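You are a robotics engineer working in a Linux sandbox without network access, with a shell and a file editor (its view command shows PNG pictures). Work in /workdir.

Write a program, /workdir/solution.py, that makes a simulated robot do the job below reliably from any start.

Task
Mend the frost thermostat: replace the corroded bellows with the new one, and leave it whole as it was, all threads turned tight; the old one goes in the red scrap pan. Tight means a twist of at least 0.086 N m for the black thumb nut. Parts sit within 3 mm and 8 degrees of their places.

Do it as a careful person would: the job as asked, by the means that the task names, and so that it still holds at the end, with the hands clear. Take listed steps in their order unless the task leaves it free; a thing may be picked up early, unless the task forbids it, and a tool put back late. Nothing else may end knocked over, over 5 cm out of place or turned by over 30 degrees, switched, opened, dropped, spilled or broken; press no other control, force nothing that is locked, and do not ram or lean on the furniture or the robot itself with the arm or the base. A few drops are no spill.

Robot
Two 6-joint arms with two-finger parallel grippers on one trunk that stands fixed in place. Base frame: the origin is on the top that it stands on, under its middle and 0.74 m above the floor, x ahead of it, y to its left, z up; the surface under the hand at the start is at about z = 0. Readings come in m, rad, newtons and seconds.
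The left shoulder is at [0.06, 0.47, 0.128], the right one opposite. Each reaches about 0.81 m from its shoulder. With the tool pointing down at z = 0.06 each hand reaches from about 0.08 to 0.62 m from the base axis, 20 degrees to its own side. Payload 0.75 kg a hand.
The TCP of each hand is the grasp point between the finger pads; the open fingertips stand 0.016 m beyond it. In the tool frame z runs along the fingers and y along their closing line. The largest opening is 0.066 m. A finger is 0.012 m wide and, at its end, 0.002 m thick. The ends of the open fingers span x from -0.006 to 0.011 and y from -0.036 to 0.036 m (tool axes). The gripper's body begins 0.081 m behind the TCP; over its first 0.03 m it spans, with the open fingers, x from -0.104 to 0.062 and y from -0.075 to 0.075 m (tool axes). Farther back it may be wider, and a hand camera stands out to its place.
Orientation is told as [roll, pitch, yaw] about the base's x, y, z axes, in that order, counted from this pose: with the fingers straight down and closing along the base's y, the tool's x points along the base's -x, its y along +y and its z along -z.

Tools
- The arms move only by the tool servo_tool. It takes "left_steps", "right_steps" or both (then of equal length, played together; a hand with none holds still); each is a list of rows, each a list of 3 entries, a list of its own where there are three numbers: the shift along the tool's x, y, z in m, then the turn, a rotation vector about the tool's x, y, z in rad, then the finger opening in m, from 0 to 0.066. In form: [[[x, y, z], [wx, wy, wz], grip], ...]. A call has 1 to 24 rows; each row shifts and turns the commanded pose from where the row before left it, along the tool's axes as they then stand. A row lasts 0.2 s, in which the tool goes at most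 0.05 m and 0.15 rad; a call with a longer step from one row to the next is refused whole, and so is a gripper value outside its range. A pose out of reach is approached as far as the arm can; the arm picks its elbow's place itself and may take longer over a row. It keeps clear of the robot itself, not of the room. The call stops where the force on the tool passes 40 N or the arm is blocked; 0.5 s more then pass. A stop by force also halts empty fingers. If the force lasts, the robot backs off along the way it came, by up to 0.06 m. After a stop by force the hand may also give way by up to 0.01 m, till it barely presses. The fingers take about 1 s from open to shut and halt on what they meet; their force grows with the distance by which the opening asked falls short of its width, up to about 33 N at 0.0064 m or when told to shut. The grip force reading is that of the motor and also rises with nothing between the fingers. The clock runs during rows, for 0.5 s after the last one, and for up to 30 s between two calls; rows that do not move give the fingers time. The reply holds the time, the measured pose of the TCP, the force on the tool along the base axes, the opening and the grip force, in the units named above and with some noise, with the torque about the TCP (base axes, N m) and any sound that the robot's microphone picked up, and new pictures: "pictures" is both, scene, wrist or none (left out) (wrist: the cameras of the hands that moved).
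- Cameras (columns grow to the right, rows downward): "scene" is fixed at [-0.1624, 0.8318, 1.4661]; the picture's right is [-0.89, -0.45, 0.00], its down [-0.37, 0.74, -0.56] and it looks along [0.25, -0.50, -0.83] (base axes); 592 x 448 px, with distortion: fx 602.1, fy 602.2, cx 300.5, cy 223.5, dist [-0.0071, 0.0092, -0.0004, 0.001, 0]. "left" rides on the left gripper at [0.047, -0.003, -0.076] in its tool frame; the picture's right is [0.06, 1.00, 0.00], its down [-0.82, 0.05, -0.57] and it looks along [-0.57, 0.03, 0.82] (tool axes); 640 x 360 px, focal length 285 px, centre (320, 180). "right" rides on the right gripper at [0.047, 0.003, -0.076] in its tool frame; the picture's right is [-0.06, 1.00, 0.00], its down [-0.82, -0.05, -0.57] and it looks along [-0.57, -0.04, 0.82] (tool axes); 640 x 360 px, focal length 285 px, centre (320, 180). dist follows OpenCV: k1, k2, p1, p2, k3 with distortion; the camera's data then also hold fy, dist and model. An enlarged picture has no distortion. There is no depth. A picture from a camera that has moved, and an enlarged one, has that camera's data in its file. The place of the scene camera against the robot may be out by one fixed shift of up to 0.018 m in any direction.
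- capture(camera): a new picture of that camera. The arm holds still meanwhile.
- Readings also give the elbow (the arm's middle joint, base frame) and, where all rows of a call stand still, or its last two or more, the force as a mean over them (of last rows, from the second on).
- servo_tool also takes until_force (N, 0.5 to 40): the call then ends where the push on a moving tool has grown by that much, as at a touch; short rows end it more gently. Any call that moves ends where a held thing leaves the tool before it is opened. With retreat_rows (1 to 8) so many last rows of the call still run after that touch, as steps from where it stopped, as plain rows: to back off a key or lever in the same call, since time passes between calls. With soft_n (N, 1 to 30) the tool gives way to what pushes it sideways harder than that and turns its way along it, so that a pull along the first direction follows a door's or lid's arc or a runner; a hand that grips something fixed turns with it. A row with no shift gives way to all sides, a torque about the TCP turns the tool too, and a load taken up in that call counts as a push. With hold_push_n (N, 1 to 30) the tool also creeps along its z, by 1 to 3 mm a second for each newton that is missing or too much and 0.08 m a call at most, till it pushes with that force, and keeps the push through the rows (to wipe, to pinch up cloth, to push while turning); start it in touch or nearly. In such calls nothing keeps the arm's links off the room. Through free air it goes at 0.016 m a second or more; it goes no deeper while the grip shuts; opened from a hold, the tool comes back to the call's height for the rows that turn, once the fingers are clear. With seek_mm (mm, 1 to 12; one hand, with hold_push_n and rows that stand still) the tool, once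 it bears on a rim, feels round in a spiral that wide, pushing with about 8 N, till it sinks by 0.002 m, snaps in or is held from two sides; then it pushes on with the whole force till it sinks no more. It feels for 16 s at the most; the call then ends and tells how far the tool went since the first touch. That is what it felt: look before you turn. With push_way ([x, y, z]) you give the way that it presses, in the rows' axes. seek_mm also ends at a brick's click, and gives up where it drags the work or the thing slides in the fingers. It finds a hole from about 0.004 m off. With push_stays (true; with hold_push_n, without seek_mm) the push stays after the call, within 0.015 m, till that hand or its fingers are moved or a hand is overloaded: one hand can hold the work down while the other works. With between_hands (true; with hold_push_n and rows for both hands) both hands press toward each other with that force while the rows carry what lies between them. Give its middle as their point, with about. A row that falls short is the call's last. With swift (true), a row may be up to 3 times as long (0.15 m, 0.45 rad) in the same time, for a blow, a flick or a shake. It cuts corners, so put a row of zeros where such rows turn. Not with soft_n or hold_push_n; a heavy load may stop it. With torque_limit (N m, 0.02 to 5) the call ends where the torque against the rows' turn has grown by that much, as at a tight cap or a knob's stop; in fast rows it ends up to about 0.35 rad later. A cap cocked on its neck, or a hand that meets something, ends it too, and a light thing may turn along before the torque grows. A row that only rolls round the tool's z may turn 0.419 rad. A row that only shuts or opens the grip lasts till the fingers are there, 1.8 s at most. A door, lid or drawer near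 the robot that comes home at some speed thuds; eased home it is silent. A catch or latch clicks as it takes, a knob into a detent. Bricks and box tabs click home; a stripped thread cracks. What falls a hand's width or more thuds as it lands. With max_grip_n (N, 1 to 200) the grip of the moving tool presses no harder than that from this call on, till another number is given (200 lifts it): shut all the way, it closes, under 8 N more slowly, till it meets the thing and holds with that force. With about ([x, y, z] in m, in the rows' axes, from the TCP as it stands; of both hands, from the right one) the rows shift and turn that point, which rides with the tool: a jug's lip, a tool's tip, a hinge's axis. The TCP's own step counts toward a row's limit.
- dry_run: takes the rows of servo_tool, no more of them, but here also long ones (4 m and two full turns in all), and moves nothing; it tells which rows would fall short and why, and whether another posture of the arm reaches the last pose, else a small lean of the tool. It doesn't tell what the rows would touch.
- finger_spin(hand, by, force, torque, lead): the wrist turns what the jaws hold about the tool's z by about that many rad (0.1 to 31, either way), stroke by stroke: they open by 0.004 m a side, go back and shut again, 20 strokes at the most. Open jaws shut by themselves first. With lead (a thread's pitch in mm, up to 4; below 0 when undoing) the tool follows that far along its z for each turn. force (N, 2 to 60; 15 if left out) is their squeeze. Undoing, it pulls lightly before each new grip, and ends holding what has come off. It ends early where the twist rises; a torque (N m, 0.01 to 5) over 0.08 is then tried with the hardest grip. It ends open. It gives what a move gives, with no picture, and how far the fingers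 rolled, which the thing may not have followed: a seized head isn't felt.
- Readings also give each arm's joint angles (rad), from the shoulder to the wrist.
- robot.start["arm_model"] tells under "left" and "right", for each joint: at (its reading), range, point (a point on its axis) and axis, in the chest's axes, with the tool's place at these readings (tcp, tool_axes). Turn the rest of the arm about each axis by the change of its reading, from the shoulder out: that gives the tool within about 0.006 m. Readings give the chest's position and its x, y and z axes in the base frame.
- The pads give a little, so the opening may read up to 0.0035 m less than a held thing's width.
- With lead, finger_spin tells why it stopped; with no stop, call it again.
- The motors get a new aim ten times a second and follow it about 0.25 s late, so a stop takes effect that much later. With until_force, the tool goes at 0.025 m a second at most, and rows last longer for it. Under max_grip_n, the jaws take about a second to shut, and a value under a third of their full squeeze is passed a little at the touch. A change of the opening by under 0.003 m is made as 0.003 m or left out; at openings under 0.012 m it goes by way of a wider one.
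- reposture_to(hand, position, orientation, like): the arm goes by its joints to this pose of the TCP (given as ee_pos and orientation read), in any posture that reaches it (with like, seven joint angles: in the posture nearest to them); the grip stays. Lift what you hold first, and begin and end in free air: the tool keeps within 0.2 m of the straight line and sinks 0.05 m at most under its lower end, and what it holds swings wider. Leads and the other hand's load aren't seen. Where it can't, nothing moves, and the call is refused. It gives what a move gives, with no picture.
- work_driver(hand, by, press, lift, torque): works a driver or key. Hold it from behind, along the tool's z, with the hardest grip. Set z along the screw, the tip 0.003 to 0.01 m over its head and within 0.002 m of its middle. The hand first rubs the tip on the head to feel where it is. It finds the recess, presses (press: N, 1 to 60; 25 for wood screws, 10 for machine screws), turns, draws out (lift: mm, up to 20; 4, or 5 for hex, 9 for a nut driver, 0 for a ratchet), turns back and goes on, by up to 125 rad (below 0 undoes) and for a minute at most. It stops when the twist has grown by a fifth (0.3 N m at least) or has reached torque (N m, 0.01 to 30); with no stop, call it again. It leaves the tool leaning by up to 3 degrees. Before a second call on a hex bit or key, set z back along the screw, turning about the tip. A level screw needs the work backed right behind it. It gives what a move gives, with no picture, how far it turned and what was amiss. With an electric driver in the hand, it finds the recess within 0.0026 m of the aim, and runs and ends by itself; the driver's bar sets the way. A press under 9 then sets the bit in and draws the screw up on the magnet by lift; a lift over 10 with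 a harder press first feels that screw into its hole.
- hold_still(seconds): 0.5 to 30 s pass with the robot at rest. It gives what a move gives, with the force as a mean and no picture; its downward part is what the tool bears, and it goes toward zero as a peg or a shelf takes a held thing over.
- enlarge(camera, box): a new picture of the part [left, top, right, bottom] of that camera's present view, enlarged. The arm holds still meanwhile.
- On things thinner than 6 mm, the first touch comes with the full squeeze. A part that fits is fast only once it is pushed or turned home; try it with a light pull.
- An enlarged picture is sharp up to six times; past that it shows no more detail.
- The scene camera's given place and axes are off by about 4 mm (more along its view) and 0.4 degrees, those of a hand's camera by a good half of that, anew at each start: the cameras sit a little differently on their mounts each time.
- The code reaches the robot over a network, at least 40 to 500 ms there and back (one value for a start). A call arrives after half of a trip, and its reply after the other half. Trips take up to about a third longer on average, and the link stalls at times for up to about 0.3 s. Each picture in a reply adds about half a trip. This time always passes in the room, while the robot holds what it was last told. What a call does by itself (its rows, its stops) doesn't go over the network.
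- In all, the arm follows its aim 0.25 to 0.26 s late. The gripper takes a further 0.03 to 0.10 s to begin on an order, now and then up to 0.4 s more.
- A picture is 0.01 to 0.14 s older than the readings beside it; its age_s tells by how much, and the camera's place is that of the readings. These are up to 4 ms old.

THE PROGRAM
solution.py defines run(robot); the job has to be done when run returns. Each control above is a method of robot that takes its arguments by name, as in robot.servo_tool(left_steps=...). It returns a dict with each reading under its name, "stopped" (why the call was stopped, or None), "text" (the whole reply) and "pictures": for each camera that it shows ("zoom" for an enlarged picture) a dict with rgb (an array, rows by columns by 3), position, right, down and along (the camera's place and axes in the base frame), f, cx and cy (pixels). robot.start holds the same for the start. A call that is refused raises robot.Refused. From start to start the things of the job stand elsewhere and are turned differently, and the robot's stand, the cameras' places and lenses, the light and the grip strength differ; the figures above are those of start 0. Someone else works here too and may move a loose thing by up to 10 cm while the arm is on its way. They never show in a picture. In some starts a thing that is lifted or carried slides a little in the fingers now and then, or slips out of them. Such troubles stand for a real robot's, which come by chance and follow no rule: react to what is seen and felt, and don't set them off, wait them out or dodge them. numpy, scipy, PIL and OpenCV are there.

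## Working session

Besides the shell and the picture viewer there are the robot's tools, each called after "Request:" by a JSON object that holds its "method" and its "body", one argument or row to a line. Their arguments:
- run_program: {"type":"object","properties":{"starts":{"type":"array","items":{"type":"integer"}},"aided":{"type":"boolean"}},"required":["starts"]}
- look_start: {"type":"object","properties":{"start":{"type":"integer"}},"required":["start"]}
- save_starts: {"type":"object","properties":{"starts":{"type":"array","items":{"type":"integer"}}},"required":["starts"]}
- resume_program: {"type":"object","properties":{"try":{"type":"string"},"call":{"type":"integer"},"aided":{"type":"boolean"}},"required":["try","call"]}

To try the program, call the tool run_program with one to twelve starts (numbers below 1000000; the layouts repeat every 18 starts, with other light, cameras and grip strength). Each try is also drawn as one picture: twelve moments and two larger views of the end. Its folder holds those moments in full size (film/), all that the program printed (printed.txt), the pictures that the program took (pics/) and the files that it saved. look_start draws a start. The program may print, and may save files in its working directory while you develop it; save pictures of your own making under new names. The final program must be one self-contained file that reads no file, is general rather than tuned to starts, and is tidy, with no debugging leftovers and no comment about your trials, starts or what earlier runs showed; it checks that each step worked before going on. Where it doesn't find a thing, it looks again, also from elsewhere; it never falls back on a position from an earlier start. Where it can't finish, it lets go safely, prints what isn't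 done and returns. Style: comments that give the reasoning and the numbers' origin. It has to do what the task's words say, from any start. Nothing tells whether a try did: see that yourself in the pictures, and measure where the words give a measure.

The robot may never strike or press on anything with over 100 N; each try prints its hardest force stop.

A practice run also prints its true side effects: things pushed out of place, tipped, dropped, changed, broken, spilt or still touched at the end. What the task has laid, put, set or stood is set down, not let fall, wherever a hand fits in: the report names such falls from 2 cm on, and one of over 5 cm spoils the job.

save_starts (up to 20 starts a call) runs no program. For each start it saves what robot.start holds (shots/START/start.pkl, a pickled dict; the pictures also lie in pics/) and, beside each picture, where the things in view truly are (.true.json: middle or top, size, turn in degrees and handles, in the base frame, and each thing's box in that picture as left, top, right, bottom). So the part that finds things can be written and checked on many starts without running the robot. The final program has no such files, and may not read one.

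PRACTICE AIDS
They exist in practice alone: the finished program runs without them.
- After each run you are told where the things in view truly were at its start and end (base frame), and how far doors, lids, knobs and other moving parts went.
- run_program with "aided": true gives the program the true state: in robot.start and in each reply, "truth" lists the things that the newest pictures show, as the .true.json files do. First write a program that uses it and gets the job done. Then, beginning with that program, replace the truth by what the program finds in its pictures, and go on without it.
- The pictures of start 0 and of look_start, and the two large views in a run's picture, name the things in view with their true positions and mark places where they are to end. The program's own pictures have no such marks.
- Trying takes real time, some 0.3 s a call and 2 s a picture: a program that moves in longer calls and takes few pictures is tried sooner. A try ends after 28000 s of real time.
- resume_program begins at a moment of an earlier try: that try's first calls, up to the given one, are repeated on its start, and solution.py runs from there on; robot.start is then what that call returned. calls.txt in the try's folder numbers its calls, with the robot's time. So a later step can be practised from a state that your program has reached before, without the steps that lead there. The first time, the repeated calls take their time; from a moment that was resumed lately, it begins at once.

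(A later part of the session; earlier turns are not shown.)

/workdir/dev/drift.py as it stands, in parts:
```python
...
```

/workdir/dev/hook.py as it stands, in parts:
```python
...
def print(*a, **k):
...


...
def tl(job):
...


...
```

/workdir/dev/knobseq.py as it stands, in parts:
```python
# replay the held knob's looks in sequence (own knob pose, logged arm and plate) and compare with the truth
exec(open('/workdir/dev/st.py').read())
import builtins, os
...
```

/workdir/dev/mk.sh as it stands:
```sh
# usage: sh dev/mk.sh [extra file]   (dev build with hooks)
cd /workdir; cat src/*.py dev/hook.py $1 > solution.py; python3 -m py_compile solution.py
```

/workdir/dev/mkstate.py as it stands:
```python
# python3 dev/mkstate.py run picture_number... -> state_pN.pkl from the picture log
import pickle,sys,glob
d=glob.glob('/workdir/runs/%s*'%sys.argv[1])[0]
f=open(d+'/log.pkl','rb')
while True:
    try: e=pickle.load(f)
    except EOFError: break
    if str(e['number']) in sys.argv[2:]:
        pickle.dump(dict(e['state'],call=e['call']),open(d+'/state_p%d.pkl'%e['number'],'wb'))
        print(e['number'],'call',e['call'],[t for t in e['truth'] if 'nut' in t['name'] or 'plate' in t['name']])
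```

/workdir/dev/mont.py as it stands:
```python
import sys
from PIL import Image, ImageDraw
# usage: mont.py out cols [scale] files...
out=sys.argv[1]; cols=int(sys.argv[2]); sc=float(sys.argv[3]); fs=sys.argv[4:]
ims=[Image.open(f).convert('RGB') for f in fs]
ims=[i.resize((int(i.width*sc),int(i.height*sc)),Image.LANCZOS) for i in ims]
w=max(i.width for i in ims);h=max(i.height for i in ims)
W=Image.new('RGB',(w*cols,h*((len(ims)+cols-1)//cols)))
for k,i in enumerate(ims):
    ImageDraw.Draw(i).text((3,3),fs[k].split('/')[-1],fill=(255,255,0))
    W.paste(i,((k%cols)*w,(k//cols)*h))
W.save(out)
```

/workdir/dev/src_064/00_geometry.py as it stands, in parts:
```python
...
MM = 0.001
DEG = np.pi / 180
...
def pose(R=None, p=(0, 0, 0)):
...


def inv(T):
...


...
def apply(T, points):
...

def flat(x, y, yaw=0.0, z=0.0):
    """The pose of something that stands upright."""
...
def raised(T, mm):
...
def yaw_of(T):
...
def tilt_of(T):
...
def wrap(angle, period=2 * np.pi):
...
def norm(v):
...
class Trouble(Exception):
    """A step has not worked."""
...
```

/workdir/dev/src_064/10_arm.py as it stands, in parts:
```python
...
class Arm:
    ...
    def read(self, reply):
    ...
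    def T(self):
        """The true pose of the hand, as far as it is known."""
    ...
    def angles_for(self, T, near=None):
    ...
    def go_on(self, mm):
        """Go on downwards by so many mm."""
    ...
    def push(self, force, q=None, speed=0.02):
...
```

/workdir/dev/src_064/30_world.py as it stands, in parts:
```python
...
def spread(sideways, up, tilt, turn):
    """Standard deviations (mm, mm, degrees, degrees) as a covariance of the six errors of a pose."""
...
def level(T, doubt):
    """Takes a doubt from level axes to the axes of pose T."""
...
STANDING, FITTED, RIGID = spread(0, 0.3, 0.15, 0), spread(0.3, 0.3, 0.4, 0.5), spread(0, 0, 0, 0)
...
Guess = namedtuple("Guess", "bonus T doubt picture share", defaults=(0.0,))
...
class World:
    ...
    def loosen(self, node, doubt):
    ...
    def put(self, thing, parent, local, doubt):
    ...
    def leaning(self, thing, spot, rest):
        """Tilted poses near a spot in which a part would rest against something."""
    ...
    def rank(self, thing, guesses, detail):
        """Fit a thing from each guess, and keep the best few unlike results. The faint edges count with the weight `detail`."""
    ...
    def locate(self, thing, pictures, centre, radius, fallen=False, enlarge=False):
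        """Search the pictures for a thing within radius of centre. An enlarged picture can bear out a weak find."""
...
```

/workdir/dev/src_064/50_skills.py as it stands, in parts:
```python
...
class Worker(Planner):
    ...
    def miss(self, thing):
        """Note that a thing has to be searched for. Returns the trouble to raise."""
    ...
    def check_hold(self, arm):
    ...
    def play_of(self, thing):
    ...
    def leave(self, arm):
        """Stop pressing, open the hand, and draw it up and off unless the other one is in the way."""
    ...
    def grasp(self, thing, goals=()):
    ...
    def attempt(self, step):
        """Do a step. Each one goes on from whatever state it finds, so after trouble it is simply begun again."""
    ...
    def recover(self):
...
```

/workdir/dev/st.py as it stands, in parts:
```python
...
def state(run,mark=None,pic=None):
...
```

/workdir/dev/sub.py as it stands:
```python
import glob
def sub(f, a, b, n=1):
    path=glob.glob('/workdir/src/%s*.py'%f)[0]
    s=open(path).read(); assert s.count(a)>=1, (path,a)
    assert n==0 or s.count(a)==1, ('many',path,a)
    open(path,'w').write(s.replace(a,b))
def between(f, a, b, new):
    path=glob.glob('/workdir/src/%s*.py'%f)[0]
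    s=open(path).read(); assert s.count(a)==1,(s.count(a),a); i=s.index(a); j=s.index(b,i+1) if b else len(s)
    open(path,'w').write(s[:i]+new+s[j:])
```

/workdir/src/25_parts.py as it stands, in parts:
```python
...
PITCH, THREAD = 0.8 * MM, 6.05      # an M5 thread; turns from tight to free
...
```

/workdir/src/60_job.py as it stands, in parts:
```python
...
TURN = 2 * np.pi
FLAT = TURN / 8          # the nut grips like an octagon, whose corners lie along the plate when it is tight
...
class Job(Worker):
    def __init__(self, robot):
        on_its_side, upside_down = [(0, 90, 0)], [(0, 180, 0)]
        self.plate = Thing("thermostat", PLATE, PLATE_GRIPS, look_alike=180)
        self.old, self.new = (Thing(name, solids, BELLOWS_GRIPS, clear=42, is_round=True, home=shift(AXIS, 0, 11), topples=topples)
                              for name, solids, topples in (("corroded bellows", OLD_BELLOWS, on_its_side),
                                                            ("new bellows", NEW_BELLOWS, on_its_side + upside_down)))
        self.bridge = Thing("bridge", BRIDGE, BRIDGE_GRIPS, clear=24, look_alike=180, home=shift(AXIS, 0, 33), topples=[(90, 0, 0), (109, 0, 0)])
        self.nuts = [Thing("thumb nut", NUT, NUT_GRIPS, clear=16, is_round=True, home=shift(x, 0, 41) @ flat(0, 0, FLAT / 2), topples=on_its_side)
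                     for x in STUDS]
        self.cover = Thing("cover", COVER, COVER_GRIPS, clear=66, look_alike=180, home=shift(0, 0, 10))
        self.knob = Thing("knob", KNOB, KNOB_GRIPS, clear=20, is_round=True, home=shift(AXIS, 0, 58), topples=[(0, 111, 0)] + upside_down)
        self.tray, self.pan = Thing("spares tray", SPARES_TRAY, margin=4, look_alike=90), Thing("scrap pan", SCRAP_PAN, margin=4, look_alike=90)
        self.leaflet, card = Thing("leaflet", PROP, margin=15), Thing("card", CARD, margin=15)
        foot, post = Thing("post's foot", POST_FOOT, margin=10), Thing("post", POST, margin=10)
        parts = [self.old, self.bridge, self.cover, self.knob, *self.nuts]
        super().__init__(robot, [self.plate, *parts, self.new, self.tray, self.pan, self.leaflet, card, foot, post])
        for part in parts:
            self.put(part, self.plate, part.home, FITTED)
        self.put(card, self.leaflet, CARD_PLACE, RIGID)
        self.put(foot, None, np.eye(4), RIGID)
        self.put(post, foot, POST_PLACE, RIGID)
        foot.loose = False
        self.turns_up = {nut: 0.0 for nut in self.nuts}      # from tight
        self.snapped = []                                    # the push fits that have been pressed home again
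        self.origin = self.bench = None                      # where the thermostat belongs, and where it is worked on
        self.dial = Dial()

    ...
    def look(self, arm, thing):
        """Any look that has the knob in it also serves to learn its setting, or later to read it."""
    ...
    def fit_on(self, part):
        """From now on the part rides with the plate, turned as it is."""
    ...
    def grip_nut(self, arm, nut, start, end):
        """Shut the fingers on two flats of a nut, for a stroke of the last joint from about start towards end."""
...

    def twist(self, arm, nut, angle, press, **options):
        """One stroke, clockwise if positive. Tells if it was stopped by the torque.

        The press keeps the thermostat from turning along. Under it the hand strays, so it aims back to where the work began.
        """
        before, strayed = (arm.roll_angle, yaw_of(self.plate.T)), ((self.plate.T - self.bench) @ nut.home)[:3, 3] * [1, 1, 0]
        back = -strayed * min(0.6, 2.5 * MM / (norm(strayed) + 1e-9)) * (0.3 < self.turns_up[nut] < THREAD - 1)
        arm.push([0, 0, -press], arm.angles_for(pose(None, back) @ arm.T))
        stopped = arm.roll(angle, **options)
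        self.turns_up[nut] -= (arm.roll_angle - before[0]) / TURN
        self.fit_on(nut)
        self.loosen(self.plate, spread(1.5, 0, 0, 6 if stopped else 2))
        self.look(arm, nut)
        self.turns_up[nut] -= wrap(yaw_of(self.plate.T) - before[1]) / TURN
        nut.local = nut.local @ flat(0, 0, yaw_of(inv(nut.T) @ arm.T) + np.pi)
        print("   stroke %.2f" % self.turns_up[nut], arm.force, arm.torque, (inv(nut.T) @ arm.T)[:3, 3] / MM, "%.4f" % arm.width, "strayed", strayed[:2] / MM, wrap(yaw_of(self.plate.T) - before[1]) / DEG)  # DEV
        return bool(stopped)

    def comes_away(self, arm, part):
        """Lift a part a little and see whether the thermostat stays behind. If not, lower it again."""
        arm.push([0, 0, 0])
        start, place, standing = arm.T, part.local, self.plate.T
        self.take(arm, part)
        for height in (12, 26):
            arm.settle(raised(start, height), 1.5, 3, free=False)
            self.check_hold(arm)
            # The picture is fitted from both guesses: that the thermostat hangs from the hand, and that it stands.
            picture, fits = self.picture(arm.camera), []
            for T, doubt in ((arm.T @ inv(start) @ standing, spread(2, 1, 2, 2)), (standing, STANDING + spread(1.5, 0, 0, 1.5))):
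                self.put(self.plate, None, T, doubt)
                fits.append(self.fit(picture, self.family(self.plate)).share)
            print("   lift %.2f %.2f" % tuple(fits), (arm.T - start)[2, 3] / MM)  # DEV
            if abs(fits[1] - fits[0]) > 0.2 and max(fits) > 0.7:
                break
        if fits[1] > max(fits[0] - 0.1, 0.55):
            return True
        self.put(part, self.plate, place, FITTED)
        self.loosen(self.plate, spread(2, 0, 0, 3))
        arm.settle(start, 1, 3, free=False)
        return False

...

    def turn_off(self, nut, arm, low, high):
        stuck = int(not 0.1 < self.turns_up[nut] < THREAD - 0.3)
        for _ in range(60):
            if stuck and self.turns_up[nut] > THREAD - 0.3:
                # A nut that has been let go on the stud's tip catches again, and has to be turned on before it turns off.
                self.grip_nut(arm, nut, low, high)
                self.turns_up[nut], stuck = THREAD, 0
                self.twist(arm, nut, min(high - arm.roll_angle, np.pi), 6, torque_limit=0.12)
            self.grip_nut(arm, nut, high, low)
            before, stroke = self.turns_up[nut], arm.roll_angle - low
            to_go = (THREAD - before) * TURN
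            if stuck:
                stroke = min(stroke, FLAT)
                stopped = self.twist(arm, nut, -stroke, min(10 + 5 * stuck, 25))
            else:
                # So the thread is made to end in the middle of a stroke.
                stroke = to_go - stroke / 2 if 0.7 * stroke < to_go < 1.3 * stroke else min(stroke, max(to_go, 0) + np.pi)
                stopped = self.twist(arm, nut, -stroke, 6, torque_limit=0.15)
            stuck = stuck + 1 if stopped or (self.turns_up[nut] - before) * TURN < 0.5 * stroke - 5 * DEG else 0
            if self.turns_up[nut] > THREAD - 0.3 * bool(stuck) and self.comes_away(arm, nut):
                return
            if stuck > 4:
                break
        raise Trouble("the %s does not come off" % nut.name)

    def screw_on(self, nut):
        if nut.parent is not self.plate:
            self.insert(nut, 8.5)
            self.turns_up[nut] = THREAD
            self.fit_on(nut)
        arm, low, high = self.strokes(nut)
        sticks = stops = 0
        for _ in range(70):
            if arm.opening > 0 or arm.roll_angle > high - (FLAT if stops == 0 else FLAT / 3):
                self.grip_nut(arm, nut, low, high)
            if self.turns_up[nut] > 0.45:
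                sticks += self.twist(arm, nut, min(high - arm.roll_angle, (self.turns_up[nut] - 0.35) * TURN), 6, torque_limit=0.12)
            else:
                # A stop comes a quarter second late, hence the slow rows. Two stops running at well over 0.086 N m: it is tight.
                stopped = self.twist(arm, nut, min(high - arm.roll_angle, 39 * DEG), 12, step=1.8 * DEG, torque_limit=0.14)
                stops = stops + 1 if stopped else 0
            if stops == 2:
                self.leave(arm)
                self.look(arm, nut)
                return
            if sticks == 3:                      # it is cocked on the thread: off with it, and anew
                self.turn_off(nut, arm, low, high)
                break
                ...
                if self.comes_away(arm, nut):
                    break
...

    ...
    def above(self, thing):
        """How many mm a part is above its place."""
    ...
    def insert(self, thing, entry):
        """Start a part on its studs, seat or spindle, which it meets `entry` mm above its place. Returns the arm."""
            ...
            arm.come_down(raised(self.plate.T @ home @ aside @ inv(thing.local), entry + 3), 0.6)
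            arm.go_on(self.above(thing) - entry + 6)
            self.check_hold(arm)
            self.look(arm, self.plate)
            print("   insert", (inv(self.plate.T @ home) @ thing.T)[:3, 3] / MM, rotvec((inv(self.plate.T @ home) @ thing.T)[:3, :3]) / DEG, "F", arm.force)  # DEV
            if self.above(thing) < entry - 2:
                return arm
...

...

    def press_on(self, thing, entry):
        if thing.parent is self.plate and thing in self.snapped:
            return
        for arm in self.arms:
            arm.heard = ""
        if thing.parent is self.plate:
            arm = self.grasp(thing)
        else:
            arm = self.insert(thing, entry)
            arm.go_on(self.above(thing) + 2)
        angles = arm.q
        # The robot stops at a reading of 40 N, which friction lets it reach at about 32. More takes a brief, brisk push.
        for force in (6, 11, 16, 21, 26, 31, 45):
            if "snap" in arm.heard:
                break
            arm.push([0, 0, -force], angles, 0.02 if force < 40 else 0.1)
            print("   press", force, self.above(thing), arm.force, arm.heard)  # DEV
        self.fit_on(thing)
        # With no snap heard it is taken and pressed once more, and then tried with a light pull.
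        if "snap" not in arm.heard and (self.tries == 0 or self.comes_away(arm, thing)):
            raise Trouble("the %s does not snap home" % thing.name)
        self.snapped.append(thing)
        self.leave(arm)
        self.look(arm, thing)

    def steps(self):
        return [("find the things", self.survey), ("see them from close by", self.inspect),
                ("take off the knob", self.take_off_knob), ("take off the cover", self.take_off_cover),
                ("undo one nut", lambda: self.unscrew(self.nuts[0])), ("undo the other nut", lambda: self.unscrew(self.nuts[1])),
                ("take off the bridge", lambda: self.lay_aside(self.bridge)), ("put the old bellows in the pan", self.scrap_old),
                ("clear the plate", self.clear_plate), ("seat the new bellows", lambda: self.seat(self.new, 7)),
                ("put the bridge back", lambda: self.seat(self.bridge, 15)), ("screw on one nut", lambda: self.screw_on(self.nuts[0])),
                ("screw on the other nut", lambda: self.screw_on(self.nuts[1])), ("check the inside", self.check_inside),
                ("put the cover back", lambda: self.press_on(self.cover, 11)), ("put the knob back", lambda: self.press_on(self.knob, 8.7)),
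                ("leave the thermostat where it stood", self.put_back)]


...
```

```bash
cd /workdir; for r in runs/062_start* runs/063_start* runs/064_start*; do awk '/^STEP/{s=$2} /torque grew/{st=1} /^   stroke/{ if(st && s!=0) a[s]=a[s] " " $2; st=0; last[s]=$2} END{print FILENAME, "|", a[4], "|", a[5], "|", a[11], "|", a[12]}' $r/dev.txt | cut -c15-220; done; awk '/^STEP 11/,/^STEP 12/' runs/064_start312/dev.txt | grep stroke
```

```text
200/dev.txt |  |  |  | 
202/dev.txt |  |  |  0.05 0.02 |  0.04 0.03
204/dev.txt |  |  |  0.04 0.03 |  0.04 0.02
205/dev.txt |  |  |  0.04 0.04 |  0.04 0.03
206/dev.txt |  |  |  0.03 0.03 |  0.03 0.03
207/dev.txt |  |  |  0.05 0.04 |  0.03 0.03
208/dev.txt |  |  |  0.03 0.03 |  0.05 0.04
209/dev.txt |  |  |  0.04 0.03 |  0.02 0.01
210/dev.txt |  |  |  0.03 0.03 |  0.05 0.04
212/dev.txt |  |  |  0.06 0.05 |  0.04 0.01
215/dev.txt |  |  |  0.05 0.04 | 
218/dev.txt |  |  |  0.04 0.03 |  -0.00 -0.02
306/dev.txt |  |  |  0.05 0.03 |  0.05 0.02
307/dev.txt |  |  |  0.05 0.04 |  0.04 0.03
309/dev.txt |  0.54 1.22 |  |  | 
311/dev.txt |  |  |  0.05 0.04 |  0.04 0.04
312/dev.txt |  |  |  -0.07 -0.09 |  0.04 0.03
317/dev.txt |  |  |  0.04 0.04 |  0.02 0.02
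319/dev.txt |  |  |  0.03 0.03 |  0.05 0.04
321/dev.txt |  |  |  0.03 0.02 |  0.02 0.02
322/dev.txt |  |  |  0.03 0.03 |  0.02 0.02
323/dev.txt |  |  |  -0.12 -0.13 |  0.04 0.03
   stroke 5.61 -0.6,-2.0,8.1 -0.01,0.15,0.00 0.7,-0.1,19.1 0.0139 strayed 0.2,4.8 -0.14
   stroke 4.73 -1.8,-6.9,8.3 0.51,-0.03,0.00 -0.4,-0.1,20.1 0.0138 strayed -0.5,5.9 -0.05
   stroke 3.86 2.0,11.6,15.6 -0.25,0.06,0.06 0.2,-0.1,20.2 0.0138 strayed -0.2,4.8 -0.41
   stroke 2.99 1.9,9.6,15.0 -0.28,-0.03,0.07 -0.1,-0.0,19.5 0.0138 strayed -0.2,4.6 -0.23
   stroke 2.11 0.9,9.2,15.5 -0.24,-0.02,0.09 0.3,-0.1,19.4 0.0138 strayed -1.3,3.5 0.08
   stroke 1.24 1.6,10.9,15.5 -0.25,0.01,0.05 -0.0,0.0,19.1 0.0138 strayed -1.6,2.8 0.08
   stroke 0.37 -0.7,-1.6,8.5 0.27,0.08,0.01 0.7,0.0,20.1 0.0139 strayed -1.9,1.4 0.06
   stroke 0.26 -0.2,-3.3,16.1 0.36,0.01,0.01 -0.7,-0.1,20.5 0.0138 strayed -2.4,-0.2 -0.12
   stroke 0.15 1.1,1.0,17.6 0.10,0.06,-0.03 -0.5,-0.3,20.3 0.0138 strayed -2.6,-0.4 -0.16
   stroke 0.04 1.2,1.1,18.6 0.11,0.09,0.02 -0.3,-0.1,20.1 0.0138 strayed -2.7,-0.6 -0.05
   stroke -0.06 1.0,0.7,15.9 0.27,0.03,0.16 -0.4,-0.1,19.7 0.0138 strayed -2.6,-0.7 -0.21
   stroke -0.07 -1.3,-2.6,1.4 0.19,-0.07,-0.05 -0.4,0.0,19.6 0.0139 strayed -3.3,-0.6 -0.00
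   stroke -0.09 -0.4,-2.3,-0.7 0.18,-0.09,-0.04 -0.3,-0.2,19.0 0.0140 strayed -3.3,-0.7 -1.2
```

```bash
cd /workdir; python3 - <<'E'
import sys; sys.path.insert(0,'/workdir/dev')
from sub import *
between('60','    def twist(self, arm, nut, angle, press, **options):','    def comes_away(','''    def twist(self, arm, nut, angle, press, **options):
        """One stroke, clockwise if positive. Tells if the nut has held against it.

        The press keeps the thermostat from turning along. Under it the hand strays, so it aims back to where the work began.
        """
        start, roll, strayed = self.plate.T, arm.roll_angle, ((self.plate.T - self.bench) @ nut.home)[:3, 3] * [1, 1, 0]
        back = -strayed * min(0.6, 2.5 * MM / (norm(strayed) + 1e-9)) * (0.3 < self.turns_up[nut] < THREAD - 1)
        arm.push([0, 0, -press], arm.angles_for(pose(None, back) @ arm.T))
        stopped = arm.roll(angle, **options)
        angle = arm.roll_angle - roll
        self.turns_up[nut] -= angle / TURN
        self.fit_on(nut)
        self.follow(arm, nut, angle)
        swing = wrap(yaw_of(inv(start) @ self.plate.T) + angle / 2) - angle / 2
        self.turns_up[nut] -= swing / TURN
        nut.local = nut.local @ flat(0, 0, yaw_of(inv(nut.T) @ arm.T) + np.pi)
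        print("   stroke %.2f" % self.turns_up[nut], arm.force, arm.torque, (inv(nut.T) @ arm.T)[:3, 3] / MM, "%.4f" % arm.width, "strayed", strayed[:2] / MM, swing / DEG)  # DEV
        return bool(stopped) or abs(swing) > 8 * DEG

    def follow(self, arm, nut, angle):
        """See where the thermostat is after a stroke; it may have swung along about the stud by any part of the angle."""
        stud, doubt = self.plate.T @ nut.home, spread(1.5, 0, 0, 2)
        self.loosen(self.plate, doubt)
        with suppress(Trouble):
            return self.look(arm, nut)
        picture, swings = self.picture(arm.camera), -np.sign(angle) * np.arange(-20 * DEG, abs(angle) + 20 * DEG, 10 * DEG)
        guesses = [Guess(0, stud @ flat(0, 0, swing) @ inv(nut.home), STANDING + 4 * doubt, picture) for swing in swings]
        self.put(self.plate, None, self.rank(self.plate, guesses, 0.1)[0].T, STANDING + doubt)
        self.lost.remove(self.plate)
        return self.look(arm, nut)

''')
between('60','    def turn_off(self, nut, arm, low, high):','    def screw_on(','''    def turn_off(self, nut, arm, low, high):
        stuck = int(not 0.1 < self.turns_up[nut] < THREAD - 0.3)
        for _ in range(60):
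            if stuck and self.turns_up[nut] > THREAD - 0.3:
                # A nut that has been let go on the stud's tip catches again, and has to be turned on before it turns off.
                self.grip_nut(arm, nut, low, high)
                self.turns_up[nut], stuck = THREAD, 0
                self.twist(arm, nut, min(high - arm.roll_angle, np.pi), 6, torque_limit=0.12)
            self.grip_nut(arm, nut, high, low)
            stroke, to_go = arm.roll_angle - low, (THREAD - self.turns_up[nut]) * TURN
            # So the thread is made to end in the middle of a stroke.
            stroke = to_go - stroke / 2 if 0.7 * stroke < to_go < 1.3 * stroke else min(stroke, max(to_go, 0) + np.pi)
            # The table holds about 0.14 N m under a press of 6 N, and twice that under 22 N.
            press, limit = (22, 0.25) if stuck or nut in self.stiff else (6, 0.12)
            held = self.twist(arm, nut, -min(stroke, FLAT if stuck else TURN), press, torque_limit=limit)
            stuck = stuck + 1 if held else 0
            if held:
                self.stiff.add(nut)
            if self.turns_up[nut] > THREAD - 0.3 * held and self.comes_away(arm, nut):
                self.stiff.discard(nut)
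                return
            if stuck > 4:
                break
        raise Trouble("the %s does not come off" % nut.name)

''')
sub('60','''        self.snapped = []   ''','''        self.stiff = set()                                   # the nuts that do not turn under a light press
        self.snapped = []   ''')
sub('60','''            arm.go_on(self.above(thing) - entry + 6)
            self.check_hold(arm)
''','''            arm.go_on(self.above(thing) - entry + 6)
            self.check_hold(arm)
            if arm.force[2] > 9:      # in free air it reads up to 7 N; a touch may have cocked the part in the fingers
                self.loosen(thing, 4 * self.play_of(thing))
''')
between('60','    def press_on(self, thing, entry):','    def steps(self):','''    def press_on(self, thing, entry):
        if thing.parent is self.plate and thing in self.snapped:
            return
        for arm in self.arms:
            arm.heard = ""
        if thing.parent is self.plate:
            arm = self.grasp(thing)
        else:
            arm = self.insert(thing, entry)
            arm.go_on(self.above(thing) + 2)
            if self.above(thing) > entry - 4 and arm.force[2] > 9:
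                raise Trouble("the %s does not go on" % thing.name)
        angles = arm.q
        # The robot stops at a reading of 40 N, which friction lets it reach at about 32. More takes a brief, brisk push.
        for force in (6, 11, 16, 21, 26, 31, 45):
            if "snap" in arm.heard:
                break
            arm.push([0, 0, -force], angles, 0.02 if force < 40 else 0.1)
            print("   press", force, self.above(thing), arm.force, arm.heard)  # DEV
        self.fit_on(thing)
        # With no snap heard it is looked at and pressed once more, and then tried with a light pull.
        if "snap" not in arm.heard and thing not in self.silent:
            self.silent.add(thing)
            self.put(thing, None, thing.T, STANDING)
            raise self.miss(thing)
        if "snap" not in arm.heard and self.comes_away(arm, thing):
            self.silent.discard(thing)
            raise Trouble("the %s does not snap home" % thing.name)
        self.snapped.append(thing)
        self.leave(arm)
        self.look(arm, thing)

''')
sub('60','''        self.origin = self.bench = None ''','''        self.silent = set()                                  # those that have been pressed without a snap
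        self.origin = self.bench = None ''')
sub('60','self.press_on(self.knob, 8.7)','self.press_on(self.knob, 9.2)')
E
cat > /tmp/x.py <<'E'
RESUME, FIRST, LAST = ("064_start309", "p33"), 4, 99
E
sh dev/mk.sh /tmp/x.py
```

```text
(no output)
```

Request:
{"method": "resume_program", "body": {
  "try": "064_start309",
  "call": 133,
  "aided": true
}}

```text
start 309: the program ran to its end; ended at 1572 s after 701 calls; force stops 0; side effects: none; picture: runs/067_start309/film.png
truly, at the start (base frame, m): thermostat wall plate middle [0.317, 0.005, 0.025], turned -64.0 degrees; new bellows middle [0.353, 0.205, 0.015], turned -57.0 degrees; vented cover middle [0.317, 0.005, 0.034], turned -64.0 degrees; temperature knob middle [0.321, -0.002, 0.067], turned -64.0 degrees; red scrap pan top [0.29, -0.32, 0.004], turned -90.0 degrees; spares tray middle [0.353, 0.205, 0.012], turned -57.0 degrees; leaflet middle [0.643, 0.056, 0.133], turned -91.0 degrees; scrap pan middle [0.29, -0.32, 0.015], turned -90.0 degrees
truly, at the end (base frame, m): thermostat wall plate middle [0.32, 0.007, 0.025], turned -64.0 degrees; switch bridge middle [0.324, 0.0, 0.05], turned -64.0 degrees; vented cover middle [0.32, 0.007, 0.034], turned -64.0 degrees; temperature knob middle [0.324, 0.0, 0.067], turned -67.0 degrees; corroded bellows middle [0.292, -0.32, 0.015], turned 90.0 degrees; red scrap pan top [0.29, -0.32, 0.004], turned -90.0 degrees; scrap pan middle [0.29, -0.32, 0.015], turned -90.0 degrees; spares tray middle [0.353, 0.205, 0.012], turned -57.0 degrees
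```

```bash
cd /workdir; grep "stroke\|STEP\|TROUBLE\|lift\|insert\|press\|FAIL" runs/067_start309/dev.txt | cut -c1-130
```

```text
STEP 4 undo one nut real 0
  p3 c150 l thermo FAIL 0.13 n=437 d=-0.0,0.0,0.0 0.0 e -9,-18,-0 -41
  p3 c150 l thermo FAIL 0.12 n=436 d=-0.0,0.0,0.0 0.0 e -9,-18,-0 -41
   stroke 0.13 1.1,-2.4,1.0 0.15,-0.09,0.04 -0.5,0.2,22.0 0.0148 strayed 1.4,-8.4 40.8
   stroke 0.25 4.3,-9.8,26.8 0.11,-0.05,-0.14 1.6,0.2,16.8 0.0138 strayed 1.8,-8.8 -0.61
   stroke 1.08 4.5,-8.2,24.2 0.18,0.03,-0.06 -4.0,-0.2,16.4 0.0135 strayed 1.6,-8.4 5.8
   stroke 1.96 2.7,-6.6,20.9 -0.09,0.05,-0.01 -1.9,-0.0,15.8 0.0138 strayed -0.5,-3.7 0.11
   stroke 2.83 1.7,-4.1,22.3 -0.29,-0.07,-0.04 0.2,0.1,18.1 0.0138 strayed -1.4,-2.3 -0.23
   stroke 3.71 -3.7,2.7,18.6 -0.33,-0.25,-0.08 0.3,0.0,16.0 0.0138 strayed -1.5,-3.5 -0.33
   stroke 4.58 6.1,-12.2,24.6 0.20,0.13,-0.06 -0.0,0.3,16.4 0.0138 strayed -0.9,-3.9 0.57
   stroke 5.46 -1.7,0.4,21.1 -0.35,-0.11,-0.03 -0.4,0.3,18.5 0.0138 strayed -2.0,-2.8 -0.53
   stroke 6.33 -1.9,1.0,21.1 -0.16,-0.19,-0.08 -0.7,0.2,17.9 0.0138 strayed -1.9,-1.9 -0.15
   lift 0.94 0.31 8.3
   stroke 6.83 1.6,-4.7,24.5 0.18,0.16,-0.05 -1.2,0.3,18.1 0.0138 strayed -2.7,-1.2 -0.05
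   lift 0.86 0.94 10.3
   lift 0.18 0.94 23.6
STEP 5 undo the other nut real 575
   stroke 0.12 -1.3,0.8,21.5 -0.13,-0.25,-0.06 0.4,0.1,17.0 0.0138 strayed 39.0,67.7 0.76
   stroke 0.98 -5.7,7.5,10.5 -0.19,-0.20,-0.02 0.1,0.3,19.8 0.0138 strayed 39.8,67.4 0.20
   stroke 1.85 -2.8,5.6,8.1 -0.18,0.03,-0.05 0.1,0.4,18.8 0.0138 strayed 39.2,68.7 0.06
   stroke 2.73 -1.5,3.3,12.4 0.04,0.16,-0.01 -0.1,0.3,19.0 0.0138 strayed 39.4,68.7 -0.39
   stroke 3.60 1.3,-0.5,13.2 0.23,0.26,-0.02 -0.1,0.3,19.4 0.0138 strayed 40.0,67.2 0.17
   stroke 4.48 -4.4,7.8,6.7 -0.34,-0.20,-0.07 0.3,0.4,19.4 0.0138 strayed 40.1,67.5 0.80
   stroke 5.35 1.3,0.8,9.6 -0.07,0.09,-0.04 0.6,0.2,20.3 0.0138 strayed 39.3,70.6 -0.17
  p44 c354 l thermo FAIL 0.20 n=210 d=0.0,0.0,-0.0 0.0 e -3,5,-0 -1
   stroke 5.61 -3.3,4.0,8.1 -0.11,-0.11,-0.07 -2.2,-0.2,19.0 0.0138 strayed 43.6,67.2 0.83
   stroke 6.47 -0.3,1.8,13.5 -0.16,-0.10,-0.03 1.2,0.2,18.8 0.0138 strayed 44.9,64.9 -0.01
   lift 0.29 0.69 8.1
   lift 0.56 0.77 23.0
STEP 6 take off the bridge real 968
STEP 7 put the old bellows in the pan real 1010
STEP 8 clear the plate real 1062
STEP 9 seat the new bellows real 1062
   insert 0.1,0.5,3.0 -0.35,0.10,-0.11 F -0.7,0.6,3.6
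STEP 10 put the bridge back real 1128
   insert -0.6,-0.6,13.3 -0.10,-0.02,-0.04 F 1.3,-1.3,3.6
   insert 0.2,-0.3,12.7 -0.23,-0.21,0.03 F 2.6,-3.2,3.8
STEP 11 screw on one nut real 1208
   insert -0.2,-2.1,7.3 -0.17,-0.19,-0.20 F 2.1,-5.5,14.6
   insert -0.3,-0.1,6.3 -0.33,-0.27,-0.17 F 1.8,-2.1,4.6
   stroke 5.58 0.3,2.0,8.7 -0.07,0.10,0.04 1.3,0.3,20.1 0.0138 strayed 2.9,-7.7 -0.82
   stroke 4.70 1.0,-1.0,8.4 -0.12,-0.03,0.07 0.5,0.2,20.2 0.0138 strayed 1.7,-6.8 -0.24
   stroke 3.83 -3.3,3.0,6.1 -0.30,-0.22,0.04 -0.4,0.2,19.8 0.0138 strayed 0.2,-5.7 -1.2
   stroke 2.96 0.6,-1.8,9.0 -0.11,-0.09,0.10 0.1,0.2,20.2 0.0138 strayed -1.4,-3.2 -1.1
   stroke 2.09 -3.4,1.6,10.1 -0.29,-0.06,0.08 0.6,0.1,20.0 0.0138 strayed -3.1,-0.9 -0.86
   stroke 1.21 -6.4,10.6,5.0 -0.21,-0.04,0.08 -0.3,0.3,19.8 0.0138 strayed -4.7,1.1 -0.67
   stroke 0.35 -3.5,5.3,5.8 -0.23,-0.23,0.04 -0.3,-0.2,19.9 0.0138 strayed -4.7,1.1 0.07
   stroke 0.24 -8.8,12.4,11.5 -0.27,-0.25,-0.01 -0.2,-0.1,18.8 0.0138 strayed -4.9,0.8 0.12
   stroke 0.13 -1.1,1.1,13.4 -0.03,-0.15,0.00 -0.1,-0.2,18.5 0.0138 strayed -4.1,1.8 -0.00
   stroke 0.03 2.3,-3.9,2.0 -0.06,0.20,-0.11 0.2,-0.3,18.2 0.0138 strayed -3.9,1.8 -0.42
   stroke 0.03 1.4,-1.9,2.2 -0.03,0.21,-0.10 0.2,-0.2,18.1 0.0138 strayed -3.7,1.8 -0.59
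STEP 12 screw on the other nut real 1689
   insert 0.7,-0.3,8.1 -0.26,-0.27,-0.01 F 7.9,-9.6,14.3
   insert 0.6,-0.0,7.3 -0.29,-0.19,-0.16 F 0.5,-1.8,9.1
   insert -0.1,0.3,5.2 0.07,0.15,0.32 F 4.4,-5.4,2.7
   stroke 5.48 5.4,-6.9,12.9 0.20,0.20,0.08 -0.3,0.0,20.9 0.0138 strayed 38.6,63.9 0.49
   stroke 4.61 -1.4,1.4,6.7 -0.21,-0.11,0.08 -0.4,-0.1,18.4 0.0138 strayed 39.6,63.2 0.25
  p110 c659 l thermo FAIL 0.39 n=289 d=-0.0,-0.0,0.0 0.0 e -1,1,-0 -0
   stroke 3.73 -0.3,1.8,9.5 0.01,0.20,-0.01 1.5,-0.1,17.2 0.0138 strayed 41.4,62.7 -0.17
  p112 c671 l thermo FAIL 0.20 n=277 d=0.0,0.0,-0.0 0.0 e -2,2,-0 -0
   stroke 2.86 7.6,-8.2,14.8 0.11,0.25,0.06 -0.9,-0.1,20.4 0.0138 strayed 42.0,61.3 -0.25
   stroke 1.98 8.7,-10.1,15.5 0.12,0.25,0.07 -0.0,-0.1,19.0 0.0138 strayed 42.2,59.6 0.36
   stroke 1.11 4.2,-5.4,12.2 0.12,0.27,0.07 -0.5,-0.0,20.1 0.0138 strayed 42.5,59.1 -0.07
   stroke 0.35 10.1,-11.8,17.5 0.22,0.27,0.04 -0.1,0.0,20.6 0.0138 strayed 41.6,58.4 0.13
   stroke 0.24 -6.2,10.5,11.9 -0.30,-0.08,0.07 1.8,-0.1,19.9 0.0138 strayed 41.6,58.1 -0.35
   stroke 0.14 -2.2,3.6,15.9 0.05,0.03,0.03 1.9,0.0,20.0 0.0138 strayed 40.0,57.8 -0.15
   stroke 0.04 -3.0,5.6,-0.9 -0.23,-0.19,-0.01 2.0,0.1,19.6 0.0140 strayed 40.0,57.8 -0.26
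  p124 c731 l thermo FAIL 0.21 n=200 d=0.0,0.0,0.0 0.0 e -3,-9,-0 11
   stroke 0.01 -2.1,4.8,-0.5 -0.12,0.00,-0.10 2.2,0.0,19.3 0.0140 strayed 40.2,57.5 -11.4
STEP 13 check the inside real 2174
STEP 14 put the cover back real 2178
   insert -1.4,0.5,6.3 -0.02,-0.04,0.00 F 0.9,-1.9,3.9
   press 6 1.2 3.6,-9.2,13.6 
   press 11 1.0 1.7,-1.7,17.3 
   press 16 0.26 4.7,-5.6,22.3 heard: snap
STEP 15 put the knob back real 2249
  p133 c770 l knob FAIL 0.25 n=135 d=0.0,0.0,0.0 0.0 e -0,-33,0 5
  p133 c770 l knob FAIL 0.25 n=137 d=0.0,0.0,0.0 0.0 e -0,-33,0 5
   TROUBLE the knob is not where it was
  p141 c793 l thermo FAIL 0.17 n=132 d=-0.0,0.0,-0.0 0.0 e 4,12,-0 7
   insert 0.7,-0.4,9.2 -0.47,-0.46,-0.02 F 4.2,-5.0,17.0
   insert 0.3,-0.8,8.3 -0.60,-0.74,0.13 F -0.8,-0.5,10.6
   insert -0.3,0.3,2.3 -0.05,-0.14,-0.44 F 1.4,-2.4,4.7
   press 6 -0.17 2.0,-3.5,10.9 
   press 11 0.01 -3.5,4.1,9.9 
   press 16 -0.29 8.5,-13.5,23.4 
   press 21 -0.39 4.7,-11.6,26.7 
   press 26 -1.7 3.1,-7.7,29.6 heard: snap
STEP 16 leave the thermostat where it stood real 2386
```

```bash
cd /workdir; python3 - <<'E'
import sys; sys.path.insert(0,'/workdir/dev')
from sub import *
sub('60','''        self.turns_up[nut] -= swing / TURN
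''','''        self.turns_up[nut] -= swing / TURN
        swung = abs(swing) > 8 * DEG
        self.bench = self.plate.T if swung else self.bench
''')
sub('60','return bool(stopped) or abs(swing) > 8 * DEG','return bool(stopped) or swung')
E
python3 dev/mkstate.py 064_start322 155 | cut -c1-40; cat > /tmp/x.py <<'E'
RESUME, FIRST, LAST = ("064_start322", "p155"), 4, 4


def extra(job):
    job.put(job.knob, None, job.knob.T, STANDING); job.lost = [job.knob]; job.silent.add(job.knob)
    job.recover()
    tl(job); print(job.knob.T[:3, 3] / MM, tilt_of(job.knob.T) / DEG, job.knob.parent, job.lost)
    for what, step in job.steps()[15:]:
        print("STEP", what); job.attempt(step)
    job.attempt(job.stand_down)
E
sh dev/mk.sh /tmp/x.py
```

```text
155 call 711 [{'name': 'thermostat wall 
```

Request:
{"method": "resume_program", "body": {
  "try": "064_start322",
  "call": 711,
  "aided": true
}}

```text
start 322: the program ran to its end; ended at 1766 s after 103 calls; force stops 1, the hardest at 40 N; side effects: none; picture: runs/068_start322/film.png
truly, at the start (base frame, m): thermostat wall plate middle [0.289, -0.1, 0.025], turned -85.0 degrees; new bellows middle [0.422, 0.217, 0.015], turned -54.0 degrees; vented cover middle [0.289, -0.1, 0.034], turned -85.0 degrees; temperature knob middle [0.289, -0.108, 0.067], turned -85.0 degrees; red scrap pan top [0.29, -0.32, 0.004], turned -90.0 degrees; spares tray middle [0.422, 0.217, 0.012], turned -54.0 degrees; scrap pan middle [0.29, -0.32, 0.015], turned -90.0 degrees; leaflet middle [0.589, -0.123, 0.133], turned -109.0 degrees
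truly, at the end (base frame, m): thermostat wall plate middle [0.283, -0.105, 0.025], turned -93.0 degrees; vented cover middle [0.283, -0.105, 0.034], turned -93.0 degrees; temperature knob middle [0.274, -0.114, 0.075], turned -99.0 degrees; corroded bellows middle [0.288, -0.319, 0.015], turned -119.0 degrees; red scrap pan top [0.29, -0.32, 0.004], turned -90.0 degrees; scrap pan middle [0.29, -0.32, 0.015], turned -90.0 degrees; leaflet middle [0.589, -0.123, 0.133], turned -109.0 degrees; spares tray middle [0.422, 0.217, 0.012], turned -54.0 degrees
EXC <run_path>.Hidden: no hand can get at the knob
```

```bash
cd /workdir; cut -c1-200 runs/068_start322/dev.txt | head -70; ls runs/068_start322/v_* | head -40
```

```text
MARK 4 call 712 t 1597.1
     rank knob 0.69 0.58 b0.10 t1 276,-114,64 2
     rank knob 0.73 0.61 b0.10 t4 275,-114,65 1
     rank knob 0.85 0.62 b0.10 t8 275,-115,67 1
     rank knob 0.75 0.63 b0.10 t3 276,-114,64 2
     rank knob 0.75 0.63 b0.10 t5 275,-114,65 1
     rank knob 0.91 0.65 b0.10 t6 275,-114,67 1
     rank knob 0.72 0.58 b0.10 t2 277,-112,60 2
     rank knob 0.70 0.57 b0.10 t3 276,-111,60 1
     rank knob 0.65 0.53 b0.10 t2 277,-114,66 | 0.62 0.50 b0.10 t0 278,-113,58 2
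     rank knob 0.64 0.52 b0.10 t3 275,-113,68 | 0.62 0.49 b0.10 t0 277,-113,58 2
     rank knob 0.92 0.59 b0.10 t5 274,-113,71 | 0.76 0.43 b0.10 t0 276,-114,58 2
     rank knob 0.78 0.64 b0.10 t0 276,-112,58 2
     rank knob 0.76 0.63 b0.10 t0 276,-111,58 1
     rank knob 0.80 0.66 b0.10 t4 276,-114,61 2
     rank knob 0.80 0.66 b0.10 t7 275,-114,63 1
     rank knob 0.90 0.51 b0.10 t15 274,-114,64 1
     rank knob 0.65 0.54 b0.10 t0 274,-109,58 1
     rank knob 0.76 0.62 b0.10 t2 277,-112,61 2
     rank knob 0.71 0.58 b0.10 t3 276,-111,61 1
     rank knob 0.95 0.57 b0.10 t7 276,-112,62 1
     rank knob 0.64 0.53 b0.10 t0 276,-113,64 2
     rank knob 0.63 0.51 b0.10 t0 275,-112,65 1
     rank knob 0.73 0.62 b0.10 t2 277,-114,63 2
     rank knob 0.75 0.63 b0.10 t4 276,-114,65 1
     rank knob 0.90 0.63 b0.10 t5 275,-114,67 1
     rank knob 0.72 0.58 b0.10 t2 277,-112,60 2
     rank knob 0.66 0.52 b0.10 t3 276,-111,60 1
   [750] reposture_to None | stops so far: 1, the hardest at 40 N
     rank knob 0.68 0.54 b0.10 t3 276,-114,61 2
     rank knob 0.73 0.58 b0.10 t6 275,-114,62 1
     rank knob 0.67 0.54 b0.10 t0 276,-114,58 2
     rank knob 0.66 0.52 b0.10 t0 275,-114,58 1
     rank knob 0.84 0.59 b0.10 t0 275,-115,58 1
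     rank knob 0.73 0.59 b0.10 t2 277,-112,60 2
     rank knob 0.69 0.56 b0.10 t3 276,-111,61 1
   truth [('plate', [283, -105, 25], -93.0, 0), ('cover', [283, -105, 34], -93.0, 0), ('knob', [274, -114, 75], -99.0, 27), ('bellows', [288, -319, 15], -119.0, 0)]
277.9,-114.2,58.3 0.19 None [<<run_path>.Thing object at 0x7fb3921957b0>]
STEP put the knob back
   TROUBLE no hand can get at the knob
     rank knob 0.69 0.55 b0.10 t0 276,-115,58 2
     rank knob 0.69 0.56 b0.10 t0 275,-115,58 1
     rank knob 0.76 0.64 b0.10 t3 277,-114,64 2
     rank knob 0.78 0.65 b0.10 t4 276,-114,65 1
     rank knob 0.91 0.64 b0.10 t5 275,-115,67 1
     rank knob 0.72 0.58 b0.10 t2 277,-112,60 2
     rank knob 0.69 0.56 b0.10 t3 276,-111,60 1
     rank knob 0.91 0.51 b0.10 t8 277,-111,59 1
     rank knob 0.66 0.54 b0.10 t0 276,-114,58 | 0.65 0.52 b0.10 t1 277,-114,65 2
     rank knob 0.68 0.55 b0.10 t3 276,-114,68 | 0.66 0.54 b0.10 t0 275,-115,58 2
     rank knob 0.93 0.59 b0.10 t0 273,-115,59 | 0.93 0.59 b0.10 t5 275,-114,70 2
     rank knob 0.74 0.61 b0.10 t0 277,-113,58 2
     rank knob 0.74 0.61 b0.10 t0 276,-112,58 1
     rank knob 0.78 0.65 b0.10 t4 277,-114,62 2
     rank knob 0.78 0.63 b0.10 t7 276,-114,63 1
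     rank knob 0.89 0.54 b0.10 t12 275,-115,65 1
     rank knob 0.76 0.62 b0.10 t2 277,-112,61 2
     rank knob 0.71 0.58 b0.10 t3 276,-111,61 1
     rank knob 0.75 0.63 b0.10 t3 277,-114,63 2
     rank knob 0.76 0.64 b0.10 t4 276,-114,65 1
     rank knob 0.91 0.65 b0.10 t6 276,-115,67 1
     rank knob 0.72 0.58 b0.10 t2 277,-112,60 | 0.55 0.48 b0.07 t111 48,-13,21 | 0.40 0.33 b0.07 t111 56,-6,21 30
     rank knob 0.66 0.53 b0.10 t3 276,-111,60 | 0.43 0.36 b0.07 t111 47,-15,21 | 0.40 0.33 b0.07 t111 56,-6,21 8
     rank knob 0.57 0.50 b0.07 t111 46,2,21 | 0.44 0.38 b0.06 t111 39,8,21 | 0.43 0.37 b0.06 t111 43,11,21 70
     rank knob 0.73 0.61 b0.10 t3 277,-114,61 2
     rank knob 0.74 0.61 b0.10 t6 277,-114,61 1
     rank knob 0.95 0.55 b0.10 t9 276,-114,62 1
     rank knob 0.74 0.60 b0.10 t1 278,-114,60 2
     rank knob 0.74 0.60 b0.10 t1 277,-114,60 1
     rank knob 0.92 0.67 b0.10 t5 277,-115,59 1
runs/068_start322/v_001_right.jpg
runs/068_start322/v_002_right.jpg
runs/068_start322/v_003_right.jpg
runs/068_start322/v_004_right.jpg
runs/068_start322/v_005_scene.jpg
runs/068_start322/v_006_scene.jpg
runs/068_start322/v_007_right.jpg
runs/068_start322/v_008_right.jpg
runs/068_start322/v_009_right.jpg
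runs/068_start322/v_010_right.jpg
runs/068_start322/v_011_right.jpg
runs/068_start322/v_012_right.jpg
runs/068_start322/v_013_right.jpg
runs/068_start322/v_014_right.jpg
runs/068_start322/v_015_right.jpg
runs/068_start322/v_016_right.jpg
runs/068_start322/v_017_right.jpg
runs/068_start322/v_018_scene.jpg
runs/068_start322/v_019_scene.jpg
runs/068_start322/v_020_right.jpg
runs/068_start322/v_021_right.jpg
runs/068_start322/v_022_right.jpg
runs/068_start322/v_023_right.jpg
runs/068_start322/v_024_scene.jpg
runs/068_start322/v_025_scene.jpg
runs/068_start322/v_026_right.jpg
runs/068_start322/v_027_left.jpg
runs/068_start322/v_028_left.jpg
runs/068_start322/v_029_right.jpg
runs/068_start322/v_030_right.jpg
runs/068_start322/v_031_right.jpg
runs/068_start322/v_032_right.jpg
runs/068_start322/v_033_right.jpg
runs/068_start322/v_034_scene.jpg
runs/068_start322/v_035_scene.jpg
runs/068_start322/v_036_right.jpg
runs/068_start322/v_037_right.jpg
runs/068_start322/v_038_right.jpg
runs/068_start322/v_039_right.jpg
runs/068_start322/v_040_scene.jpg
```

```bash
cd /workdir; python3 - <<'E'
import sys; sys.path.insert(0,'/workdir/dev')
from sub import *
between('30','''        if fallen:
            yield Guess(0.1, last''','''        for rest in thing.rests if fallen''','''        if fallen:
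            yield Guess(0.1, last, level(last, STANDING + spread(4, 0, 0, 4)), picture)
        if fallen and thing.home is not None:
            home = self.landmark.T @ thing.home
            yield Guess(0.1, raised(home, 2), spread(2, 4, 3, 3), picture)
            # A part that has missed its place may lie aslant on it.
            for T in self.leaning(thing, home, np.eye(4)) if norm((last - home)[:2, 3]) < 20 * MM else ():
                yield Guess(-0.02, T, level(T, spread(4, 3, 9, 9)), picture)
''')
E
cat > /tmp/e.py <<'E'
exec(open('/workdir/dev/st.py').read())
for n in (1,3,7,9,11,13,15):
    job,p=state('068_start322',pic=n)
    t=time.time() if 0 else 0
    print(n, job.locate(job.knob,[p],job.knob.T[:2,3],0.14,True), apply(job.knob.T,[0,0,.0095])/MM, tilt_of(job.knob.T)/DEG)
E
OMP_NUM_THREADS=1 python3 /tmp/e.py 2>&1 | cut -c1-200; python3 dev/mont.py /tmp/m.jpg 2 0.8 runs/068_start322/v_003_right.jpg runs/068_start322/v_004_right.jpg runs/068_start322/v_007_right.jpg runs/068_start322/v_012_right.jpg
```

```text
     rank knob 0.93 0.92 b-0.02 t28 276,-114,65 | 0.69 0.58 b0.10 t1 276,-114,64 | 0.68 0.66 b-0.02 t35 276,-117,67 18
     rank knob 0.93 0.92 b-0.02 t28 276,-114,65 | 0.72 0.60 b0.10 t4 275,-114,65 | 0.64 0.63 b-0.02 t36 276,-117,66 8
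1 True 271.1,-114.8,73.7 27.8
     rank knob 0.96 0.94 b-0.02 t29 276,-115,68 | 0.75 0.63 b0.10 t3 276,-114,64 | 0.75 0.73 b-0.02 t39 276,-118,71 18
     rank knob 0.96 0.94 b-0.02 t27 275,-114,65 | 0.77 0.75 b-0.02 t37 276,-118,69 | 0.75 0.63 b0.10 t5 275,-114,65 8
3 True 271.0,-114.6,73.7 27.5
     rank knob 0.86 0.84 b-0.02 t31 279,-117,72 | 0.74 0.74 b-0.02 t17 274,-113,65 | 0.63 0.62 b-0.02 t31 279,-116,73 18
     rank knob 0.86 0.85 b-0.02 t31 278,-116,71 | 0.63 0.51 b0.10 t3 274,-113,64 | 0.51 0.49 b-0.02 t18 274,-117,65 8
7 True 272.4,-116.4,78.1 30.2
9 False 277.9,-114.2,67.8 0.19
     rank knob 0.71 0.58 b0.10 t6 276,-114,69 | 0.65 0.61 b-0.02 t40 276,-113,72 | 0.64 0.63 b-0.02 t16 275,-113,68 18
     rank knob 0.72 0.59 b0.10 t7 275,-113,71 | 0.65 0.63 b-0.02 t29 274,-111,70 | 0.65 0.61 b-0.02 t37 274,-113,72 8
11 False 277.7,-113.1,67.8 0.20
     rank knob 0.78 0.64 b0.10 t5 277,-113,61 | 0.71 0.69 b-0.02 t36 274,-113,71 | 0.69 0.65 b-0.02 t19 276,-113,65 18
     rank knob 0.98 0.96 b-0.02 t26 275,-113,66 | 0.79 0.64 b0.10 t10 276,-113,62 | 0.69 0.67 b-0.02 t41 278,-109,68 8
13 True 271.6,-113.6,73.9 26.6
     rank knob 0.97 0.95 b-0.02 t28 277,-114,69 | 0.68 0.54 b0.10 t8 276,-114,63 | 0.61 0.61 b-0.02 t35 275,-113,71 18
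     rank knob 0.95 0.93 b-0.02 t28 276,-114,67 | 0.83 0.81 b-0.02 t28 274,-115,68 | 0.68 0.53 b0.10 t12 275,-115,65 8
15 True 270.6,-114.7,74.6 27.5
```

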